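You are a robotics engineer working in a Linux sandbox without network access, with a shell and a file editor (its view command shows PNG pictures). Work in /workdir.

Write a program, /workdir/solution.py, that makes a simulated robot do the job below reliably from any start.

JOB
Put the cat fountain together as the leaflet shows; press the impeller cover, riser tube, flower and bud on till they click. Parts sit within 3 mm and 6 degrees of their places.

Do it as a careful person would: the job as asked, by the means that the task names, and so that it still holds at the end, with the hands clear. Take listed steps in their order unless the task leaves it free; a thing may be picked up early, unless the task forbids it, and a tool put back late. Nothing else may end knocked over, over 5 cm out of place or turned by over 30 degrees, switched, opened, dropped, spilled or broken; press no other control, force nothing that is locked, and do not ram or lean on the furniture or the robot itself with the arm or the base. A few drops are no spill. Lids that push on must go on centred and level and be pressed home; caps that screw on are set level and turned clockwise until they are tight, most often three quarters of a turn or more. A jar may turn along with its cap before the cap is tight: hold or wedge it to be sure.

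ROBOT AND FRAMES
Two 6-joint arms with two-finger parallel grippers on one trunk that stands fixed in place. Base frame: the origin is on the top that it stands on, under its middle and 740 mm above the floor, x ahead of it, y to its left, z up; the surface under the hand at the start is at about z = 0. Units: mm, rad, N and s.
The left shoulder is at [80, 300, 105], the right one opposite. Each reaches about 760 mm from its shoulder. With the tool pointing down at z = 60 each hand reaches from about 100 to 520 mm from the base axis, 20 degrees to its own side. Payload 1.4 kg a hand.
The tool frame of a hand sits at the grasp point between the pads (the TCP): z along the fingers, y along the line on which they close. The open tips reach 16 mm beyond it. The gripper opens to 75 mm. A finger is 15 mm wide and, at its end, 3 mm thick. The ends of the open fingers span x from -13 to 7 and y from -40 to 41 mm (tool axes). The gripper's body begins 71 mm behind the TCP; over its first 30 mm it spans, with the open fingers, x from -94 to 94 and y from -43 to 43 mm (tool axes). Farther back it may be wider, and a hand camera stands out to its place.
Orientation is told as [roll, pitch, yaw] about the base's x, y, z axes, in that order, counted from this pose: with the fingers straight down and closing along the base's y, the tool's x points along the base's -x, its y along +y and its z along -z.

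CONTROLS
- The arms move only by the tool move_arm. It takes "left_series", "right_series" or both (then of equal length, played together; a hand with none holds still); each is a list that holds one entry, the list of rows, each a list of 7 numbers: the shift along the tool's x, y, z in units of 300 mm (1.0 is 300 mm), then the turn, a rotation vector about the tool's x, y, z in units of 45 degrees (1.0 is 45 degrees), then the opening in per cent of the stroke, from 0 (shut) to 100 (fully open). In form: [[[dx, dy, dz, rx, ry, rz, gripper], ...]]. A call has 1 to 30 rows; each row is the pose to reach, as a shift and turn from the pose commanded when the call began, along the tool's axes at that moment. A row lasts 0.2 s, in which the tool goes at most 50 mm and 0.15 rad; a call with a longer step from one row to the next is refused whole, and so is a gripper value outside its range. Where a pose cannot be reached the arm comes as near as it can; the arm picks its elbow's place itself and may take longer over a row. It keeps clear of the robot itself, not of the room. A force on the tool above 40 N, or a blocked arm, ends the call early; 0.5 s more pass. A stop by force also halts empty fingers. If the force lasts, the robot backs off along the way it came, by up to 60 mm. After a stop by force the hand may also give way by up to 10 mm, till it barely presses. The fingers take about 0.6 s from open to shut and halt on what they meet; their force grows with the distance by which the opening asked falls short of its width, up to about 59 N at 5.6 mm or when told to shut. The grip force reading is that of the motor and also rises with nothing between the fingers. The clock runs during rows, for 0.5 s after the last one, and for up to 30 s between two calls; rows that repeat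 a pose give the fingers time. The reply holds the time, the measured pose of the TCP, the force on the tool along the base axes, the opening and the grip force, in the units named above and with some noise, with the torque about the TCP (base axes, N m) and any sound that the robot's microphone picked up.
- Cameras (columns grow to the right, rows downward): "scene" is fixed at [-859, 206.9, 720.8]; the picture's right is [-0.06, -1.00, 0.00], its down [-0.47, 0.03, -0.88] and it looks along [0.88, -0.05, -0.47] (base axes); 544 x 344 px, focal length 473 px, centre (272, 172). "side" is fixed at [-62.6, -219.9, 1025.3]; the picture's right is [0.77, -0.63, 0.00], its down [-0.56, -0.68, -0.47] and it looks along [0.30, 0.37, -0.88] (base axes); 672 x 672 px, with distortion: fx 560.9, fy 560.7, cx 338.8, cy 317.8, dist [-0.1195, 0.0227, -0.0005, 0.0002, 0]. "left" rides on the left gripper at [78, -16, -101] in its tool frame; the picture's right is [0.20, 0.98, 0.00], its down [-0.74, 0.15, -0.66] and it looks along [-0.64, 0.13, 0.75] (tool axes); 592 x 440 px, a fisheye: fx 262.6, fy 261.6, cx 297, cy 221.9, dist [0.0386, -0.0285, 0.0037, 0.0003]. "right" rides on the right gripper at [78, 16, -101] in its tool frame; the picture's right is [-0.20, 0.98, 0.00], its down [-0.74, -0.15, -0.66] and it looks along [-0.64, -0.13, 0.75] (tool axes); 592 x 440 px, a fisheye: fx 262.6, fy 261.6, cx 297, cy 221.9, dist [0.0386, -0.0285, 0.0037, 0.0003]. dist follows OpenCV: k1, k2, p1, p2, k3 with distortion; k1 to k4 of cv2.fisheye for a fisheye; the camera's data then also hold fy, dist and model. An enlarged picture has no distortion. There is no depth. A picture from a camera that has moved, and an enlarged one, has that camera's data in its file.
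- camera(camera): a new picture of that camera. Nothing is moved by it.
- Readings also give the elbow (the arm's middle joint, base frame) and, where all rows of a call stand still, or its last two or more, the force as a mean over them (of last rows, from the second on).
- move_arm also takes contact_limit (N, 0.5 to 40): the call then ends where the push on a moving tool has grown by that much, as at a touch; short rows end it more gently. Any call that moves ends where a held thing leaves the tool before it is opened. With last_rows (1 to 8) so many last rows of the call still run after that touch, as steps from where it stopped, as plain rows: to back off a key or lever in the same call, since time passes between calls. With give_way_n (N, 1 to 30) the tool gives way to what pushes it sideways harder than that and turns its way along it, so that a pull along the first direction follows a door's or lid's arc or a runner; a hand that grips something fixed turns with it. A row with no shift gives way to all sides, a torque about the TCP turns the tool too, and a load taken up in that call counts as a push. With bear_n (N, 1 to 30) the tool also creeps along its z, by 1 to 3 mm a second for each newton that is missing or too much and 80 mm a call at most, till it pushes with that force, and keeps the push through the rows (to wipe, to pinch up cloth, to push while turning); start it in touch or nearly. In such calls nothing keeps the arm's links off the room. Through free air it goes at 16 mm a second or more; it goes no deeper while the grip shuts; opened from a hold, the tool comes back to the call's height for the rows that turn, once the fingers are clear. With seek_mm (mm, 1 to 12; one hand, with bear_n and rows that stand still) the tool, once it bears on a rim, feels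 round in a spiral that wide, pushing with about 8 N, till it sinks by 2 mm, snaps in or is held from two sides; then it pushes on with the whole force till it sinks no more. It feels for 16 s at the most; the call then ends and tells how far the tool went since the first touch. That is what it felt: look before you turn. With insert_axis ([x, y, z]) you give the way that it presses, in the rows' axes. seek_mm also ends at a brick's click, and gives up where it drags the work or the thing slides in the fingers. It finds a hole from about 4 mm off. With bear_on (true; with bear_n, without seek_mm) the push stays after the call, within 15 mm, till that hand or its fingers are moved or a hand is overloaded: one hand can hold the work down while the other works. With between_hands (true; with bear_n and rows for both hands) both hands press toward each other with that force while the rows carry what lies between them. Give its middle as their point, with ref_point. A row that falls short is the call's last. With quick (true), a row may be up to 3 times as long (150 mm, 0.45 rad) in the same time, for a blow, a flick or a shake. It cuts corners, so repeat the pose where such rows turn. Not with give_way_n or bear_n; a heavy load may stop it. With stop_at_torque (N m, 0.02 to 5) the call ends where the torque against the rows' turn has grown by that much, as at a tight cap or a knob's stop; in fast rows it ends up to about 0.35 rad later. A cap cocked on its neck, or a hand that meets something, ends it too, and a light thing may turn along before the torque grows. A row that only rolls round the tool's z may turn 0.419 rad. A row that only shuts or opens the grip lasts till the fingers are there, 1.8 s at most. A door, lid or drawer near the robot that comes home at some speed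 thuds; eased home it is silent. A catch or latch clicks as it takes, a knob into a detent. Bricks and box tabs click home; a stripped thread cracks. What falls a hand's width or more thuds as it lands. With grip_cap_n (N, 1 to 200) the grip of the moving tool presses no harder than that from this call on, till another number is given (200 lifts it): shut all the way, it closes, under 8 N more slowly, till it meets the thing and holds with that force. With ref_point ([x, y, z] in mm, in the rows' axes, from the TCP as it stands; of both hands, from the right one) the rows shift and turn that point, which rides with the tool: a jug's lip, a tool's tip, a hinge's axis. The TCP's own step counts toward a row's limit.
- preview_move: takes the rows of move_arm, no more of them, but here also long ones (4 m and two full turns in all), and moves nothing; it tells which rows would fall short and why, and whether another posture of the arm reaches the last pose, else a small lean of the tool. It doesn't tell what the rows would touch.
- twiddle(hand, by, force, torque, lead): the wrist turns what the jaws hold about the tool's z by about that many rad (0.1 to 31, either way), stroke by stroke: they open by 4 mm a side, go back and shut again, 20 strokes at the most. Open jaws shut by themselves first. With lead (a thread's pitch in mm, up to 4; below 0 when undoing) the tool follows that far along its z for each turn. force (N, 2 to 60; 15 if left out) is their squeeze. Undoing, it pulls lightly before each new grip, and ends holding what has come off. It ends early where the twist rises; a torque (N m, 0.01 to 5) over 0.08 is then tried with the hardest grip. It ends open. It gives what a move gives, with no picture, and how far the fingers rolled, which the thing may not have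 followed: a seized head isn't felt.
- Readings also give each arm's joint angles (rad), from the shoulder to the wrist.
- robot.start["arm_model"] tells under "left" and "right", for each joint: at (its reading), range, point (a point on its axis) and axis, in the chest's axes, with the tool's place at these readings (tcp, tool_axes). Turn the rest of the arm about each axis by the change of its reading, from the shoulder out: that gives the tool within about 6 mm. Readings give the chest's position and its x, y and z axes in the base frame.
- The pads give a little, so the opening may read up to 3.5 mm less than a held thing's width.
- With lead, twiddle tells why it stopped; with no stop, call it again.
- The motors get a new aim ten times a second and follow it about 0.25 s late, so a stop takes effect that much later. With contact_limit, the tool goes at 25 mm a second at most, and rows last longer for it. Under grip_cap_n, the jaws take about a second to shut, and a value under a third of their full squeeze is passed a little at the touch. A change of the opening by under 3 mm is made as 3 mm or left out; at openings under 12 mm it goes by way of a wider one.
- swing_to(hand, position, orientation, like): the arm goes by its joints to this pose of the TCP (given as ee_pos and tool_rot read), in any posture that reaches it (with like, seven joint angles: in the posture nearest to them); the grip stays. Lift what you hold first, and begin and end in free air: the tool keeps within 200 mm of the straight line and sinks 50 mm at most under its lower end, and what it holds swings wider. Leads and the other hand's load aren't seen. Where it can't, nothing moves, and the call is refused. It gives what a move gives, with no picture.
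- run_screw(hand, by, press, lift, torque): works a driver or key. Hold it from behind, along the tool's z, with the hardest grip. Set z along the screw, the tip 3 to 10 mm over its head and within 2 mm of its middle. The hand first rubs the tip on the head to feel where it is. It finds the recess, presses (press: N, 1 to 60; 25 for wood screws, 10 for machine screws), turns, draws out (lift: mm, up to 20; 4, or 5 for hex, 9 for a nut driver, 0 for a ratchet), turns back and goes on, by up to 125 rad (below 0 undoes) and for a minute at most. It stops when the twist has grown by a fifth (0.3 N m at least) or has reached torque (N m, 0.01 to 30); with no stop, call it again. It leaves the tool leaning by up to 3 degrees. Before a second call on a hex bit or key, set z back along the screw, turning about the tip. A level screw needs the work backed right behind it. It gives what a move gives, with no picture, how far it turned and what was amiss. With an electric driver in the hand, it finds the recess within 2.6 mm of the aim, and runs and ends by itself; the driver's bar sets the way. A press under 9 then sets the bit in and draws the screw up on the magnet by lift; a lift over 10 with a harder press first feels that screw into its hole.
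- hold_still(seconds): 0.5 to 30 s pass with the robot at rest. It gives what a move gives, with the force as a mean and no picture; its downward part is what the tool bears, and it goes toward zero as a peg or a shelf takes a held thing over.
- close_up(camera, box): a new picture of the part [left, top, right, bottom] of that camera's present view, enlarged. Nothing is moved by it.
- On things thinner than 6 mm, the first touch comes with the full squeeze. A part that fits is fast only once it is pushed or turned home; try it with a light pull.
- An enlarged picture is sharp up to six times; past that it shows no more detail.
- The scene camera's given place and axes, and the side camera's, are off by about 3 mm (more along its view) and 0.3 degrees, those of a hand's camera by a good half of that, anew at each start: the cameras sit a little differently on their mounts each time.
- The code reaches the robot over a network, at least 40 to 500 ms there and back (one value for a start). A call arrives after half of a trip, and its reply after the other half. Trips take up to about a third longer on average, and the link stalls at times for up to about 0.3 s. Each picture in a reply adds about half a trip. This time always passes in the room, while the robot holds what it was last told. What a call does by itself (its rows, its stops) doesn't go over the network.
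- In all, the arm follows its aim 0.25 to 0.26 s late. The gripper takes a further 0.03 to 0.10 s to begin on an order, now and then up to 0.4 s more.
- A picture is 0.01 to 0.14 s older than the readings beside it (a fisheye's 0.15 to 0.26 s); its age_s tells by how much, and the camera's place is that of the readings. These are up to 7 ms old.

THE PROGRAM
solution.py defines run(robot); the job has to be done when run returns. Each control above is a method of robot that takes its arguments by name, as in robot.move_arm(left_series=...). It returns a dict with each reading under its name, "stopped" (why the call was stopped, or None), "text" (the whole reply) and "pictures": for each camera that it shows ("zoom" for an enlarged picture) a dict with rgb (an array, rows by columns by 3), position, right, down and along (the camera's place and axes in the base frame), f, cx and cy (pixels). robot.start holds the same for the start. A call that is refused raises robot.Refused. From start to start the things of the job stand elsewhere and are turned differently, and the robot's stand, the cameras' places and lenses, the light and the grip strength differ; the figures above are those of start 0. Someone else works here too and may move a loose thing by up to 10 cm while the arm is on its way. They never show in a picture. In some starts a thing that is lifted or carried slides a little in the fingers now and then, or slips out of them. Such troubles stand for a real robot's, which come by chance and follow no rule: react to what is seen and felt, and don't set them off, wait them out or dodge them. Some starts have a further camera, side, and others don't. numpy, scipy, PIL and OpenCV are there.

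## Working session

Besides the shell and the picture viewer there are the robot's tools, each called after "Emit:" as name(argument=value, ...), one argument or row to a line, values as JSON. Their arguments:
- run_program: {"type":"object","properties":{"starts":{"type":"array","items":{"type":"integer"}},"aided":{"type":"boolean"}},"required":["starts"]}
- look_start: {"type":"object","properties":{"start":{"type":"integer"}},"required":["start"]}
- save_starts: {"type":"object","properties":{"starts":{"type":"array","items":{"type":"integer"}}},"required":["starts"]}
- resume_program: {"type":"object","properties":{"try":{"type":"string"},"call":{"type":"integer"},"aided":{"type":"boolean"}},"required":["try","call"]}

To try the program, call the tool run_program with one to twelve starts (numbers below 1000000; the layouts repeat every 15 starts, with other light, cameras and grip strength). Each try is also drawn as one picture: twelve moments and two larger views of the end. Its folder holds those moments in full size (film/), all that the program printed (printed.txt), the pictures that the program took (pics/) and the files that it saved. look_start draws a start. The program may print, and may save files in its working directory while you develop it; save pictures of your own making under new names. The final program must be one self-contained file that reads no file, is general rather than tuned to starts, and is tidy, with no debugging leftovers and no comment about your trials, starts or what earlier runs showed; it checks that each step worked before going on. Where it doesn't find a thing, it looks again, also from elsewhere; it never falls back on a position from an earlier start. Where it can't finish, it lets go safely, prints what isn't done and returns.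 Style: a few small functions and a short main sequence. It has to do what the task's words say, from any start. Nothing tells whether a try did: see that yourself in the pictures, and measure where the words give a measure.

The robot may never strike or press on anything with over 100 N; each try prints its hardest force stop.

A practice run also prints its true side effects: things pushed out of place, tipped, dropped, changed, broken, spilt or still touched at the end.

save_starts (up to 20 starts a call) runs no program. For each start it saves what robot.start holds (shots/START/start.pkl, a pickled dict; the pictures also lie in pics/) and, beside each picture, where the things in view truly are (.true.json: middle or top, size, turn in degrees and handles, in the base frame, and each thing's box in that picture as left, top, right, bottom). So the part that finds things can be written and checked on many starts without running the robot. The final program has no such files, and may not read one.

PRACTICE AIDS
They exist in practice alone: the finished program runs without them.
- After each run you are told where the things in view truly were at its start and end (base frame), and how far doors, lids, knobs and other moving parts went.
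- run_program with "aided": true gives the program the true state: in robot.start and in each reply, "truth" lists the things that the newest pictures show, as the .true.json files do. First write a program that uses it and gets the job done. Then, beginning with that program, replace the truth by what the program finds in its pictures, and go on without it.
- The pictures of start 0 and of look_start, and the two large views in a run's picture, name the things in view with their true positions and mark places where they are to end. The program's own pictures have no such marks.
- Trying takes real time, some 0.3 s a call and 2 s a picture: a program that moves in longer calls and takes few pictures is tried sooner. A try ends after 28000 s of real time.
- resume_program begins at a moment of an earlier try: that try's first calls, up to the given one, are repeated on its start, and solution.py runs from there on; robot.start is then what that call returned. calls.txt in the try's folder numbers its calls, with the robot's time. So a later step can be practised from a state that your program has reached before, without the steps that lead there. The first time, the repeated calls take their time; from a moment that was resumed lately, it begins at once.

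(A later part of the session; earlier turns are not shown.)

```bash
cd /workdir; cat src/a_base.py src/b_arm.py src/c_parts.py
```

```text
"""Puts the cat fountain together, guided by the two hand cameras.

Poses are 4 x 4 matrices in mm. A part's frame lies in the middle of its underside. A hand's frame lies at its TCP,
with z up along the wrist, y along the closing line and the camera on the side of -x.
"""
import collections
import contextlib
import copy
import itertools

import cv2
import numpy as np
from numpy.linalg import inv, norm
from scipy.spatial.distance import cdist
from scipy.spatial.transform import Rotation


class Trouble(Exception):
    """A step did not work."""


# ---------------------------------------------------------------- geometry

UP = np.array([0, 0, 1.0])


def pose(shift=(0, 0, 0), turn=(0, 0, 0)):
    T = np.eye(4)
    T[:3, :3], T[:3, 3] = cv2.Rodrigues(np.array(turn, float))[0], shift
    return T


def place(x=0, y=0, z=0, yaw=0):
    return pose((x, y, z), (0, 0, yaw))


def twist(T):
    return np.r_[T[:3, 3], Rotation.from_matrix(T[:3, :3]).as_rotvec()]


def apply(T, points):
    return points @ T[:3, :3].T + T[:3, 3]


def unit(v):
    return v / (norm(v, axis=-1, keepdims=True) + 1e-12)


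def yaw_of(T):
    return np.arctan2(T[1, 0] - T[0, 1], T[0, 0] + T[1, 1])


def lean_of(T):
    return np.degrees(np.arccos(np.clip(T[2, 2], -1, 1)))


def grid(*axes):
    return np.stack(np.meshgrid(*axes, indexing='ij'), -1).reshape(-1, len(axes)).astype(float)


# ---------------------------------------------------------------- the arms

AXES = np.eye(3)[[2, 1, 1, 1, 0, 2]]
LINKS = np.array([[20, 0, 105], [0, 0, 264], [245, 0, 60], [0, 0, -74], [0, 0, 0], [-44, 0, -166.25]])
LIMITS = np.array([[-2.58, -1.536, -1.536, -3.107, -1.536, -2.06], [2.58, 2.06, 1.483, -0.035, 1.536, 2.06]])
STRAIGHT = -1.33                                                   # the elbow's angle at full stretch
MASSES = np.array([0, 1.2, 0.85, 0.46, 0.35, 0.35])                # kg, in the middle of each link
SAG = np.radians([0, 0.05, 0.07, 0.3, 1.35, 0]) * 1e-3             # rad for each N mm about a joint
PLAY = np.radians([0.15, 0, 0, 0, 0, 0])                           # between motor and link
STIFFNESS = np.array([80, 80, 80, 10, 10, 10]) * 1e3               # N mm for each rad
FRICTION = np.array([6, 6, 6, 8, 11, 10]) * 1e-3                   # rad by which a moving joint trails its aim without load
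KICK = np.array([7, 19, 17, 8, 9, 8]) * 1e-3                       # rad more by which one row's aim must lead to stir a joint
ERRORS = np.array([(0, 0.7), (0, 0.7), (0.5, 0.9), (-0.1, 0.2), (-0.9, 0.3), (0, 0.1),   # mean and spread (mm, degrees) of:
                   (0, 0.4), (0.3, 0.4), (-0.5, 0.4), (0.5, 2.5), (0, 1.5), (0, 2.5),    # first place of the TCP, lean of the
                   *[(0, 1.8)] * 3, *[(0, 0.17)] * 3])                                   # foot, joints, mount of the camera
FINGER = [(-16, 6, 3), (-8, 13, 4), (0, 20, 5), (12, 32, 9), (24, 44, 14), (36, 60, 19), (54, 95, 24), (66, 95, 25),
          (82, 95, 25)]                                            # z, far edge, thickness


def chain(q):
    """The hand's pose and the joints' places and axes, in the frame of the arm's foot."""
    T, points, axes = np.eye(4), [np.zeros(3)], []
    for axis, link, angle in zip(AXES, LINKS, q):
        T = T @ pose(turn=axis * angle)
        T[:3, 3] = apply(T, link)
        points.append(T[:3, 3])
        axes.append(T[:3, :3] @ axis)
    return T, np.array(points), np.array(axes)


def angles(T):
    """The inverse of chain; not a number where the pose lies too far off."""
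    wrist = apply(T, -LINKS[5])
    swing = np.arctan2(wrist[1], wrist[0])
    R = place(yaw=-swing) @ T
    pitch = np.arctan2(R[0, 2], R[2, 2])
    x, z = np.hypot(*wrist[:2]) - 20 + 74 * np.sin(pitch), wrist[2] - 105 + 74 * np.cos(pitch)
    cosine = (264 ** 2 + x * x + z * z - LINKS[2] @ LINKS[2]) / (528 * np.hypot(x, z))
    upper = np.arctan2(x, z) - (np.arccos(cosine) if cosine < 1 else np.nan)
    fore = np.arctan2(60, 245) - np.arctan2(z - 264 * np.cos(upper), x - 264 * np.sin(upper))
    return np.array([swing, upper, fore - upper, pitch - fore, -np.arcsin(R[1, 2]), np.arctan2(R[1, 0], R[1, 1])])


def weight(q, load=0):
    """The torque about each joint of the arm's own weight and of a load (N) in its hand."""
    _, points, axes = chain(q)
    levers = np.cross(np.vstack([(points[1:] + points[:-1]) / 2, points[-1]]) - points[:-1, None], axes[:, None])[..., 2]
    return np.triu(levers) @ [*(9.81 * MASSES), load]


def sag(q):
    return SAG * weight(q)


def friction(q, load=0):
    return FRICTION + 0.18 * abs(weight(q, load)) / STIFFNESS


def between(a, b, pace=1):
    """Postures from a to b, so close that one row gets from each to the next."""
    count = 1
    while True:
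        steps = np.diff([chain(q)[0] for q in np.linspace(a, b, count + 1)], axis=0)
        size = max(norm(steps[:, :3, 3], axis=1).max() / 46, norm(steps[:, :3, :3], axis=(1, 2)).max() / 0.198) / pace
        if size < 1:
            return list(np.linspace(a, b, count + 1)[1:])
        count = int(count * size) + 1


def finger_points(opening, side):
    return np.array([(x, side * (opening / 2 + y), z) for z, edge, thick in FINGER
                     for x in np.linspace(-6, edge, 2 + edge // 12) for y in (0, thick)])


class Arm:
    """One arm: what it reads, what it was last told, and how far its readings are from the truth."""

    def __init__(self, robot, name):
        self.robot, self.name, self.side = robot, name, 1 if name == 'left' else -1
        self.foot, self.mirror = place(60, 300 * self.side), np.array([self.side, 1, 1, 1, self.side, self.side])
        self.lead, self.kick = np.zeros((2, 6)), KICK
        self.grip, self.load, self.grasp, self.held = 75, None, None, None
        self.other, self.parked, self.wood, self.failures = None, None, None, []
        self.trailing, self.clicked = np.zeros(6), False
        self.read(robot.start)
        self.aim = self.first = self.trailing = self.q
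        self.told_mount = inv(self.foot @ chain(self.q)[0]) @ camera_pose(self.lens())
        self.correct(np.zeros(len(ERRORS)))

    def correct(self, sizes):
        """Takes on these errors, each given in units of its usual spread."""
        e = (ERRORS[:, 0] + ERRORS[:, 1] * sizes).reshape(6, 3)
        self.offsets, self.mount = np.radians(e[2:4].ravel()), self.told_mount @ pose(e[4], np.radians(e[5]))
        self.base = self.foot @ pose(turn=np.radians(e[1]))
        self.base[:3, 3] += e[0] + (self.foot @ chain(self.first)[0] - self.hand(self.links(self.first)))[:3, 3]

    def read(self, reply):
        turn = Rotation.from_euler('xyz', reply[self.name + '_tool_rot']).as_rotvec()
        joints = np.array(reply[self.name + '_joint angles'])[[0, 1, 3, 4, 5, 6]] - np.radians([0, 0, 90, 90, 90, 0])
        joints *= [-self.side, 1, 1, 1, self.side, self.side]
        finer = angles(inv(self.foot) @ pose(reply[self.name + '_ee_pos'], turn))
        self.q = 0.7 * finer + 0.3 * joints if np.all(abs(finer - joints) < 0.008) else joints
        self.trailing = np.clip(self.trailing, self.q - PLAY, self.q + PLAY)
        self.opening, self.reply = reply[self.name + '_opening'], reply
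        self.clicked = self.clicked or 'snap' in reply['text'] or 'click' in reply['text']
        if self.load:
            self.load.pose = self.hand() @ self.held

    def links(self, q=None):
        """The angles of the links for these motor angles, or as they stand now."""
        return self.trailing + sag(self.q) if q is None else q + sag(q)

    def hand(self, links=None):
        """The true pose of the hand."""
        return self.base @ chain((self.links() if links is None else links) + self.offsets)[0]

    def solve(self, T, margin=0.03):
        """The motor angles that truly bring the hand to T, or None."""
        q = angles(inv(self.base) @ T) - self.offsets
        return q - sag(q) if np.all(q > LIMITS[0] + margin) and np.all(q < LIMITS[1] - margin) else None

    def hand_balls(self, opening):
        """Balls (x, y, z, radius) that fill the hand, in its own frame."""
        groups = [(finger_points(opening, 1), 0), (finger_points(opening, -1), 0), (grid((4, 32, 60, 86), (-33, 0, 33), [72]), 11),
                  (grid([44], [0], (105, 135, 166)), 32), (grid((-45, -5), [-8 * self.side], [125]), 20),
                  (apply(self.mount, grid((-16, 0, 16), (-16, 16), (-29, 3))), 0)]
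        return np.vstack([np.c_[points, radius + 3 * (points[:, 2] > 5)] for points, radius in groups])

    def arm_balls(self, q):
        """Balls that fill the arm from the shoulder to the wrist."""
        _, points, axes = chain(q + self.offsets)
        middles = [*np.linspace(points[1], points[2], 25)[[3, 5, 8, 12, 16, 20, 24]], *np.linspace(points[2], points[3], 7)[1:]]
        return np.c_[apply(self.base, np.array([*middles, points[4] + 60 * axes[4]])), [42] * 13 + [48]]

    def series(self, path, opening):
        """The rows that lead from the aim through these postures."""
        origin, scale = inv(chain(self.aim)[0]), np.array([-300, 300, -300, -np.pi / 4, np.pi / 4, -np.pi / 4])
        return {self.name + '_series': [[[*map(float, twist(origin @ chain(q)[0]) / scale), float(opening / 0.75)] for q in path]]}

    def allows(self, q, opening):
        """Whether the robot, which keeps well clear of itself, takes this posture with a little to spare."""
        T = chain(q)[0]
        if norm(apply(T, self.hand_balls(opening)[:, :3])[:, :2], axis=1).min() > 115:
            return True
        path = [*np.linspace(self.aim, [q[0], *PARK[1:]], 5)[1:], angles(pose(-4 * unit(T[:3, 3])) @ T)]
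        return 'no clear posture' not in self.robot.preview_move(**self.series(path, opening))['text']

    def swing(self, q):
        """A move by the joints, after which the arm's aim is known exactly."""
        T = self.foot @ chain(q)[0]
        self.read(self.robot.swing_to(hand=self.name, position=T[:3, 3].tolist(),
                                      orientation=Rotation.from_matrix(T[:3, :3]).as_euler('xyz').tolist()))
        self.aim = q

    def send(self, aims, **options):
        """Plays the aims as rows, with more rows between those that lie far apart."""
        while aims:
            aims = [q for a, b in zip([self.aim, *aims], aims) for q in between(a, b)]
            rows, aims = aims[:30], aims[30:]
            self.read(self.robot.move_arm(**self.series(rows, self.grip), **options))
            self.aim = self.q if self.reply['stopped'] else rows[-1]
            if self.load and ('left the tool' in self.reply['text'] or self.opening < 0.3 * self.grasp.width):
                part, self.load = self.load, None
                raise Trouble('the %s slipped out of the fingers' % part.kind)
            if self.reply['stopped']:
                raise Trouble(self.reply['stopped'])
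            if 'out of reach' in self.reply['text']:
                self.swing(self.calm(self.q))
                if norm((chain(self.q)[0] - chain(rows[-1])[0])[:3, 3]) > 40:
                    raise Trouble('the %s arm falls short' % self.name)

    def follow(self, path, force=0):
        """Goes through these motor angles, with each joint's aim ahead by what its friction takes."""
        path = np.array([self.q, *path])
        steps = np.diff(path, axis=0)
        ways = np.clip(steps / 0.0007, -1, 1)
        leads = ways * ([friction(q, self.burden()) for q in path[1:]] + (self.lead[1] - self.lead[0]) / 2)
        aims = leads + [self.calm(q, push) for q, push in zip(path, np.linspace(0, force, len(path)))][1:]
        self.send([self.calm(self.q) + 0.8 * leads[0], *aims, *[aims[-1]] * (3 if abs(steps[-1]).max() > 0.04 else 1)])
        if not force:
            moved = (self.q - path[max(len(path) - 4, 0)]) * ways[-1] > 0.0015
            for j in np.flatnonzero(abs(ways[-1]) == 1):
                k, short = int(ways[-1, j] > 0), path[-1, j] - self.q[j]
                self.lead[k, j] += np.clip(short, -0.006, 0.006) * (0.25 if moved[j] else 0.3)

    def fingers(self, opening, **options):
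        self.grip = opening
        self.send([self.aim] * 2, **options)

    def line(self, goal, step=20, start=None):
        """Motor angles along the straight way from here, or from the start, to the goal."""
        start = self.hand() if start is None else start
        way = twist(inv(start) @ goal)
        shares = np.linspace(0, 1, 2 + int(max(norm(way[:3]), 200 * norm(way[3:])) / step))[1:]
        path = [self.solve(start @ pose(*(way * s).reshape(2, 3)), 0) for s in shares]
        if path[-1] is None:
            raise Trouble('the %s arm does not reach' % self.name)
        return [q for q in path if q is not None]

    def lines(self, goals, step):
        """Motor angles along the straight ways from here to one goal after the other."""
        return [q for start, goal in zip([self.hand(), *goals], goals) for q in self.line(goal, step, start)]

    def levers(self, point):
        """How the point moves, and how the hand turns about the vertical, with each joint."""
        _, points, axes = chain(self.links() + self.offsets)
        axes = axes @ self.base[:3, :3].T
        return np.vstack([np.cross(axes, point - apply(self.base, points[:-1])).T, axes[:, 2]])

    def burden(self):
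        return WEIGHTS.get(self.load.kind, 0.2) if self.load else 0

    def calm(self, q, force=0):
        """The aim at which the joints stay at q without their friction, while the hand presses down with this force."""
        return q + self.lead.mean(0) + (weight(q, force) - weight(q, self.burden() + 0.3)) / STIFFNESS

    def rest(self):
        """Brings the aim back to where the joints are, so that their friction holds them."""
        self.send([self.calm(self.q)])

    def holding(self, T):
        """The hand's pose with its load at T."""
        return T @ inv(self.held)

    def lacking(self, goal, tip, twisted, coarse=np.inf):
        """The joints' turns that bring the tip (a point of the hand) to where it lies at the goal.

        Foot and elbow cannot make fine steps; they take part only if they are off by more than coarse.
        """
        T, turns = self.hand(), (self.line(goal)[-1] - self.q) * [1, 0, 1, 0, 0, 0]
        miss, levers = np.r_[apply(goal, tip) - apply(T, tip), yaw_of(goal @ inv(T))], self.levers(apply(T, tip))
        turns *= abs(turns) * [1, 1, min(self.q[2] - STRAIGHT, 1), 1, 1, 1] > coarse
        joints = [1, 3, 4, 5][:3 + (abs(miss[3]) > twisted)]
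        turns[joints] = np.linalg.solve(levers[:len(joints), joints], (miss - levers @ turns)[:len(joints)])
        return turns, levers

    def nudge(self, goal, tip, within, twisted=0.1, spare=0):
        """Brings the tip to the goal by short kicks, which friction turns into fine steps.

        With spare it stays about that far above, from where the shoulder alone takes it to the goal.
        """
        self.rest()
        for count in range(24):
            if norm(apply(goal, tip) - apply(self.hand(), tip)) > 25 - 0.7 * count:
                raise Trouble('the %s hand is held up by something' % self.name)
            wanted, levers = self.lacking(goal, tip, twisted, 0.01 * max(2 * within, 1) * (1 + count))
            wanted[1] += spare / levers[2, 1]
            limits = np.array([0, max(spare / 2, 0.8, 1.5 * within), 0, within, within, 0]) * (1 + count / 12)
            wanted = np.clip(wanted, -0.04, 0.04) * (abs(wanted) * norm(levers[:3], axis=0) > limits)
            if not wanted.any():
                break
            ways, target = np.sign(wanted), self.q + wanted
            calm = self.calm(target) + (ways == 0) * np.clip(self.aim - self.calm(target), -0.006, 0.006)
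            pulse = calm + ways * (friction(self.q, self.burden()) + self.kick) + np.clip(wanted, -0.01, 0.01) - self.aim
            self.send([self.aim + pulse / max(norm(levers[:3] @ pulse) / 42, 1), calm])
            short = np.clip(ways * (target - self.q) / (abs(wanted) + 0.001), -1, 1)
            self.kick = np.clip(self.kick + 0.28 * KICK * short, 0.1 * KICK, 2.6 * KICK)

    def stir(self, goal, tip, size, twisted=0.1, force=2):
        """Lets the shoulder bear down past the goal; with a size, where it is, as the wrist aims ever wider about."""
        wanted, levers = self.lacking(goal, tip, twisted)
        wanted[1] = wanted[1] * (size == 0) - (1 if size else 3) / levers[2, 1] + friction(self.q)[1]
        centre = self.calm(self.q + wanted, force if size else force / 3)
        sway = [np.sin(2 * np.pi * k / np.array([1, 1, 1, 3.1, 4.4, 5.7]))
                * (friction(self.q) + 0.001 + size / 200 * min(k / 16, (23 - k) / 3)) for k in range(24 if size else 0)]
        self.send([*np.linspace(self.aim, centre, 3 if size else 6)[1:], *(centre + step for step in sway), centre])

    def lens(self):
        return self.robot.start['pictures'][self.name]

    def look(self, point=None, radius=0):
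        """A picture: the whole view, or a close-up of what lies within the radius of the point."""
        if point is None:
            return View(self, self.robot.camera(camera=self.name)['pictures'][self.name])
        lens, middle = self.lens(), apply(inv(self.hand() @ self.mount), point)
        spots = pixels(lens, middle + radius * unit(grid(*[(-1, 0, 1)] * 3)))
        size = np.array(lens['rgb'].shape[1::-1])
        half = np.clip(np.ptp(spots, axis=0).max() / 2, 40, 170)
        centre = np.clip((spots.min(0) + spots.max(0)) / 2, half, size - half)
        box = [int(v) for v in (*(centre - half), *(centre + half))]
        return View(self, self.robot.close_up(camera=self.name, box=box)['pictures']['zoom'])


# ---------------------------------------------------------------- pictures

def camera_pose(picture):
    axes = np.array([picture['right'], picture['down'], picture['along']]).T
    return pose(picture['position'], Rotation.from_matrix(axes).as_rotvec())


def bend(lens, angle):
    return np.polyval([*lens['dist'][::-1], 1], angle ** 2)


def pixels(lens, points):
    """Where points of the camera's frame show in its picture."""
    if lens.get('model') == 'fisheye':
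        angle = np.arctan2(norm(points[..., :2], axis=-1), points[..., 2])[..., None]
        flat = unit(points[..., :2]) * angle * bend(lens, np.minimum(angle, 1.6))
    else:
        flat = points[..., :2] / np.maximum(points[..., 2:], 1e-3)
    return flat * [lens['f'], lens.get('fy', lens['f'])] + [lens['cx'] - 0.5, lens['cy'] - 0.5]


def framed(lens, points, margin):
    """Which points of the camera's frame lie that many pixels within its picture."""
    spots = pixels(lens, points)
    return np.all((spots > margin) & (spots < np.array(lens['rgb'].shape[1::-1]) - 1 - margin), axis=-1)


def rays(lens, spots):
    """The inverse of pixels, for a fisheye."""
    flat = (spots + 0.5 - [lens['cx'], lens['cy']]) / [lens['f'], lens['fy']]
    angle = radius = norm(flat, axis=1, keepdims=True)
    for _ in range(6):
        angle = radius / bend(lens, angle)
    return np.c_[unit(flat) * np.sin(angle), np.cos(angle)]


def sample(image, spots):
    """The image's values at these pixels."""
    flat = spots.reshape(-1, 2).astype(np.float32)
    rows = np.pad(flat, ((0, 1000 - len(flat) % 1000), (0, 0))).reshape(-1, 1000, 2)
    values = cv2.remap(image, rows, None, cv2.INTER_LINEAR, borderMode=cv2.BORDER_REPLICATE)
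    return values.reshape(-1, *image.shape[2:])[:len(flat)].reshape(spots.shape[:-1] + image.shape[2:])


class View:
    """A hand camera's picture with the posture that it was taken in."""

    def __init__(self, arm, picture):
        change = angles(inv(arm.foot) @ camera_pose(picture) @ inv(arm.told_mount)) - arm.q
        self.arm, self.lens, self.rgb = arm, picture, picture['rgb']
        self.links = arm.links() + (0.45 * change if np.all(abs(change) < 0.01) else 0)
        self.pose, self.mount, self.opening, self.lines = arm.hand(self.links) @ arm.mount, arm.mount, arm.opening, None
        self.clear = cv2.circle(np.zeros((800, 800), np.uint8), (400, 400), 370, 1, -1)
        body = grid((-8, 95), (-66, 66), (58, 130))
        for block in (body, *(finger_points(arm.opening, side) for side in (1, -1))):
            corners = apply(inv(arm.mount), block)
            cv2.fillConvexPoly(self.clear, cv2.convexHull(np.int32(400 + 200 * corners[:, :2] / corners[:, 2:])), 0)
        self.clear = cv2.erode(self.clear, np.ones((7, 7)))

    def tones(self, blur):
        return cv2.GaussianBlur(np.sqrt(self.rgb.astype(np.float32) + 8), (0, 0), blur)

    def grain(self):
        """Thin lines where the picture has edges, holding the cosine and sine of twice their direction."""
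        if self.lines is None:
            down, right = np.gradient(self.tones(1), axis=(0, 1))
            field = np.dstack([(down ** 2 - right ** 2).sum(2), -2 * (down * right).sum(2)])
            self.lines = field / (cv2.dilate(norm(field, axis=2), np.ones((5, 5))) + 0.015)[..., None]
        return self.lines

    def project(self, points):
        return pixels(self.lens, apply(inv(self.pose), points))

    def shows(self, points):
        """Which of the points lie in the picture and not behind the gripper."""
        local = apply(inv(self.pose), points)
        in_jaws = np.all(abs(apply(self.mount, local)) < (25, self.opening / 2 - 1, 50), axis=-1)
        beside = sample(self.clear, 400 + 200 * local[..., :2] / np.maximum(local[..., 2:], 1e-3)) > 0
        return framed(self.lens, local, 3) & (in_jaws | beside)


# ---------------------------------------------------------------- the parts

def slab(length, width, corner, low, high, wall=0, x=0, y=0, yaw=0, dome=0):
    """An upright prism with rounded corners, hollow if it has a wall. One without height is a marking."""
    return [(x, y, yaw, length / 2 - corner, width / 2 - corner, corner, low, high, wall or np.inf, dome)]


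def disc(radius, low, high, inner=0, x=0, dome=0):
    return slab(2 * radius, 2 * radius, radius, low, high, inner and radius - inner, x, dome=dome)


def around(count, shape, centre=0, phase=0):
    """Copies of the shape, evenly spaced round a point on the x axis."""
    return [(*apply(place(centre, yaw=turn), np.array([x, y, 0]))[:2], yaw + turn, *rest)
            for x, y, yaw, *rest in shape for turn in (np.arange(count) + phase) * 2 * np.pi / count]


def sieve(z):
    return around(2, disc(1.8, z, z, x=54) + around(6, disc(1.8, z, z, x=9), 54) + around(12, disc(1.8, z, z, x=18), 54))


SHAPES = {
    'basin': slab(190, 150, 29.5, 0, 96, 4) + slab(182, 142, 25.5, 0, 8)
    + around(2, slab(6, 87, 0, 8, 66.5, x=88) + slab(37, 6, 0, 8, 66.5, y=68))
    + around(2, slab(3, 50, 0, 8, 16, x=39.4) + slab(29, 3, 0, 8, 16, x=26.4, y=23.5) + slab(29, 3, 0, 8, 16, x=26.4, y=-23.5), -21),
    'pump': slab(74, 42, 5.2, 0, 30) + disc(11.9, 30, 35.4, 7.2, x=-15) + disc(6, 30, 42.1, x=21) + disc(3.9, 44.1, 44.1, x=21),
    'impeller': disc(6.7, 1, 17.3) + disc(9.8, 17.3, 19.4) + disc(3, 19.4, 28) + around(3, slab(19.55, 1.5, 0, 19.4, 28)),
    'cover': disc(16, 0, 18.7) + disc(15.5, 18.7, 20.6) + around(6, disc(1.4, 20.8, 20.8, x=5)) + around(12, disc(1.4, 20.8, 20.8, x=10.5)),
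    'sleeve': disc(23.5, 0.5, 23.5, 16.7),
    'tube': disc(9, 0, 94, 6.3),
    'deck': slab(179, 139, 24, 0, 4) + disc(16, 4, 22, 9.6) + around(2, disc(27.7, 4, 9, 25.5, x=54)) + sieve(4.2),
    'filter': disc(24.4, 0, 15.5) + disc(21, 16.2, 16.2) + disc(5.2, 16.3, 16.3),
    'dish': slab(192, 152, 30, 9.1, 16, 2) + slab(194, 154, 31, 6, 9.1) + disc(15.7, 9.1, 25, 10) + sieve(9.2)
    + slab(180, 140, 25, 0, 6, 3),
    'flower': disc(13, 0, 15) + disc(16, 15, 19) + around(8, disc(9.5, 15, 19, x=17.5), phase=0.5)
    + disc(6, 19, 27) + disc(4.4, 29, 29),
    'bud': disc(11.5, 0, 18, dome=8.5) + disc(11.4, 7, 7),
    'leaflet': slab(282, 1, 0, 0, 420, x=-48, y=132.5, yaw=1.221) + slab(282, 1, 0, 0, 420, x=48, y=132.5, yaw=-1.221),
    'stand': slab(130, 60, 0, 0, 5.5) + disc(10, 5.5, 12.5, 7.2, x=-32) + disc(5, 5.5, 24, x=32),
}
WEIGHTS = {'pump': 1.5, 'deck': 1.3, 'dish': 1.9}                     # N; the other parts weigh next to nothing
SPIN = {'impeller': 25, 'cover': 25, 'flower': 20, 'tube': 0}         # degrees by which the pattern on a round part may be off
TURNS = {'pump': 1, 'deck': 2, 'dish': 2, 'basin': 1, 'stand': 1}     # how many ways round a part fits; the others are round
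TIPPED = {'impeller': 78, 'cover': 90, 'sleeve': 90, 'tube': 90, 'filter': 90, 'flower': 47, 'bud': 90}   # degrees, when toppled


def depth(shape, points):
    """How far the points lie outside the shape."""
    px, py, pz = np.moveaxis(points, -1, 0)[..., None]
    x, y, yaw, a, b, r, low, high, wall, dome = shape[shape[:, 7] > shape[:, 6]].T
    u = abs((px - x) * np.cos(yaw) + (py - y) * np.sin(yaw)) - a
    v = abs((py - y) * np.cos(yaw) - (px - x) * np.sin(yaw)) - b
    side = np.hypot(np.maximum(u, 0), np.maximum(v, 0)) + np.minimum(np.maximum(u, v), 0) - r
    u, v = np.maximum(side, -side - wall), np.maximum(low - pz, pz - high + dome)
    return (np.hypot(np.maximum(u, 0), np.maximum(v, 0)) + np.minimum(np.maximum(u, v), 0)).min(-1)


def rim(a, b, r, count):
    """Points round a rounded rectangle, each with the way out."""
    for k in range(count):
        out, then = (np.array([np.cos(t), np.sin(t), 0]) for t in (k + np.array([0.5, 1.5])) * 2 * np.pi / count)
        corner, run = np.sign(out) * [a, b, 0], (np.sign(then) - np.sign(out)) * [a, b, 0]
        if r or count > 40:
            yield corner + r * out, out
        for share in np.linspace(0, 1, int(1.6 * norm(run) ** 0.5) + 2)[1:-1] if count <= 40 else ():
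            yield corner + r * unit(out + then) + share * run, unit(out + then)


def outline(shape):
    """Points on a shape's sharp edges, with their direction, and on its sides, with the way that these face."""
    found, none = [], np.zeros(3)
    for x, y, yaw, a, b, r, low, high, wall, dome in shape:
        own = []
        for radius, sign in [(r, 1), (r - wall, -1)][:1 + (wall < np.inf)]:
            for p, out in rim(a, b, radius, 4 * int(np.clip(radius, 1, 10))):
                for z, inward in {high: -1, low: 1}.items() if not dome else [(low, 1)]:
                    own.append((p + z * UP, np.cross(UP, out), none, sign * out + inward * UP))
        for p, out in rim(a, b, r, 48):
            own += [(p + z * UP, none, out, out) for z in np.linspace(low, high - dome, int(1.6 * (high - low) ** 0.5))[1:-1]]
            own += [(p * np.cos(t) + (high - dome + dome * np.sin(t)) * UP, none,
                     unit(dome * np.cos(t) * out + r * np.sin(t) * UP), out) for t in np.arange(0.04, 1.5, 0.07) if dome]
        found += list(apply(place(yaw=yaw), np.array(own)) + [(x, y, 0), none, none, none])
    points, along, facing, beside = np.array(found).transpose(1, 0, 2)
    bare = depth(shape, points + 0.3 * beside) > 0
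    return points[bare], along[bare], facing[bare]


class Part:
    """A thing in the room: its shape and where it is."""

    def __init__(self, kind, T, shape=None):
        self.kind, self.pose, self.shape = kind, T, np.array(shape or SHAPES[kind], float)
        self.outline = outline(self.shape)
        self.height = self.shape[:, 7].max()
        self.radius = norm(self.outline[0] - self.height / 2 * UP, axis=1).max()

    def at(self, T):
        twin = copy.copy(self)
        twin.pose = T
        return twin

    def middle(self):
        return apply(self.pose, self.height / 2 * UP)

    def points(self):
        return apply(self.pose, self.outline[0])

    def top(self):
        return self.points()[:, 2].max()

    def resting(self, angle):
        """Its pose on the table when it is tipped by that many degrees, with its middle over the origin."""
        T = pose(turn=(np.radians(angle), 0, 0)) @ place(z=-self.height / 2)
        return place(z=-self.at(T).points()[:, 2].min()) @ T if angle else place()

    def doubt(self, far, lean=0.4, spin=None):
        """How it may be off, if it has slid that far on what it rests on: a spread and its frame."""
        x, y, z = self.pose[2, :3]
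        spin = SPIN.get(self.kind, 0.5 * max(far, 3)) if spin is None else spin
        if abs(z) > 0.8:
            return (far, far, min(far, 1.7), lean, lean, spin), self.pose
        spread = (5, 2, 15, 0.3, 2, 0.3) if self.kind == 'leaflet' else (far, 1.7, far, 2, 1.5 * far, spin)
        return spread, self.pose @ place(z=self.height / 2, yaw=np.arctan2(-x, y))

    def joined(self, others):
        """One part made of this one and the upright others."""
        shape = list(self.shape)
        for other in others:
            T = inv(self.pose) @ other.pose
            shape += [(*apply(T, np.array([x, y, 0]))[:2], yaw + yaw_of(T), a, b, r, low + T[2, 3], high + T[2, 3], wall, dome)
                      for x, y, yaw, a, b, r, low, high, wall, dome in other.shape]
        return Part(self.kind, self.pose, shape)


def distance(parts, points, most=60):
    """How far each point lies from the nearest of the parts."""
    least = np.full(points.shape[:-1], float(most))
    for part in parts:
        near = norm(points - part.middle(), axis=-1) < part.radius + most
        if near.any():
            least[near] = np.minimum(least[near], depth(part.shape, apply(inv(part.pose), points[near])))
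    return least


def in_sight(parts, points, eye):
    """Which of the points no part hides from the eye."""
    gone, free = np.full(len(points), 0.7), np.ones(len(points), bool)
    way, length = unit(eye - points), norm(eye - points, axis=1)
    for _ in range(70):
        on = np.flatnonzero(free & (gone < length))
        if not len(on):
            break
        gap = distance(parts, points[on] + way[on] * gone[on, None])
        free[on], gone[on] = gap > -0.08, gone[on] + np.maximum(gap, np.minimum(1 + 0.04 * gone[on], 2.8))
    return free
```

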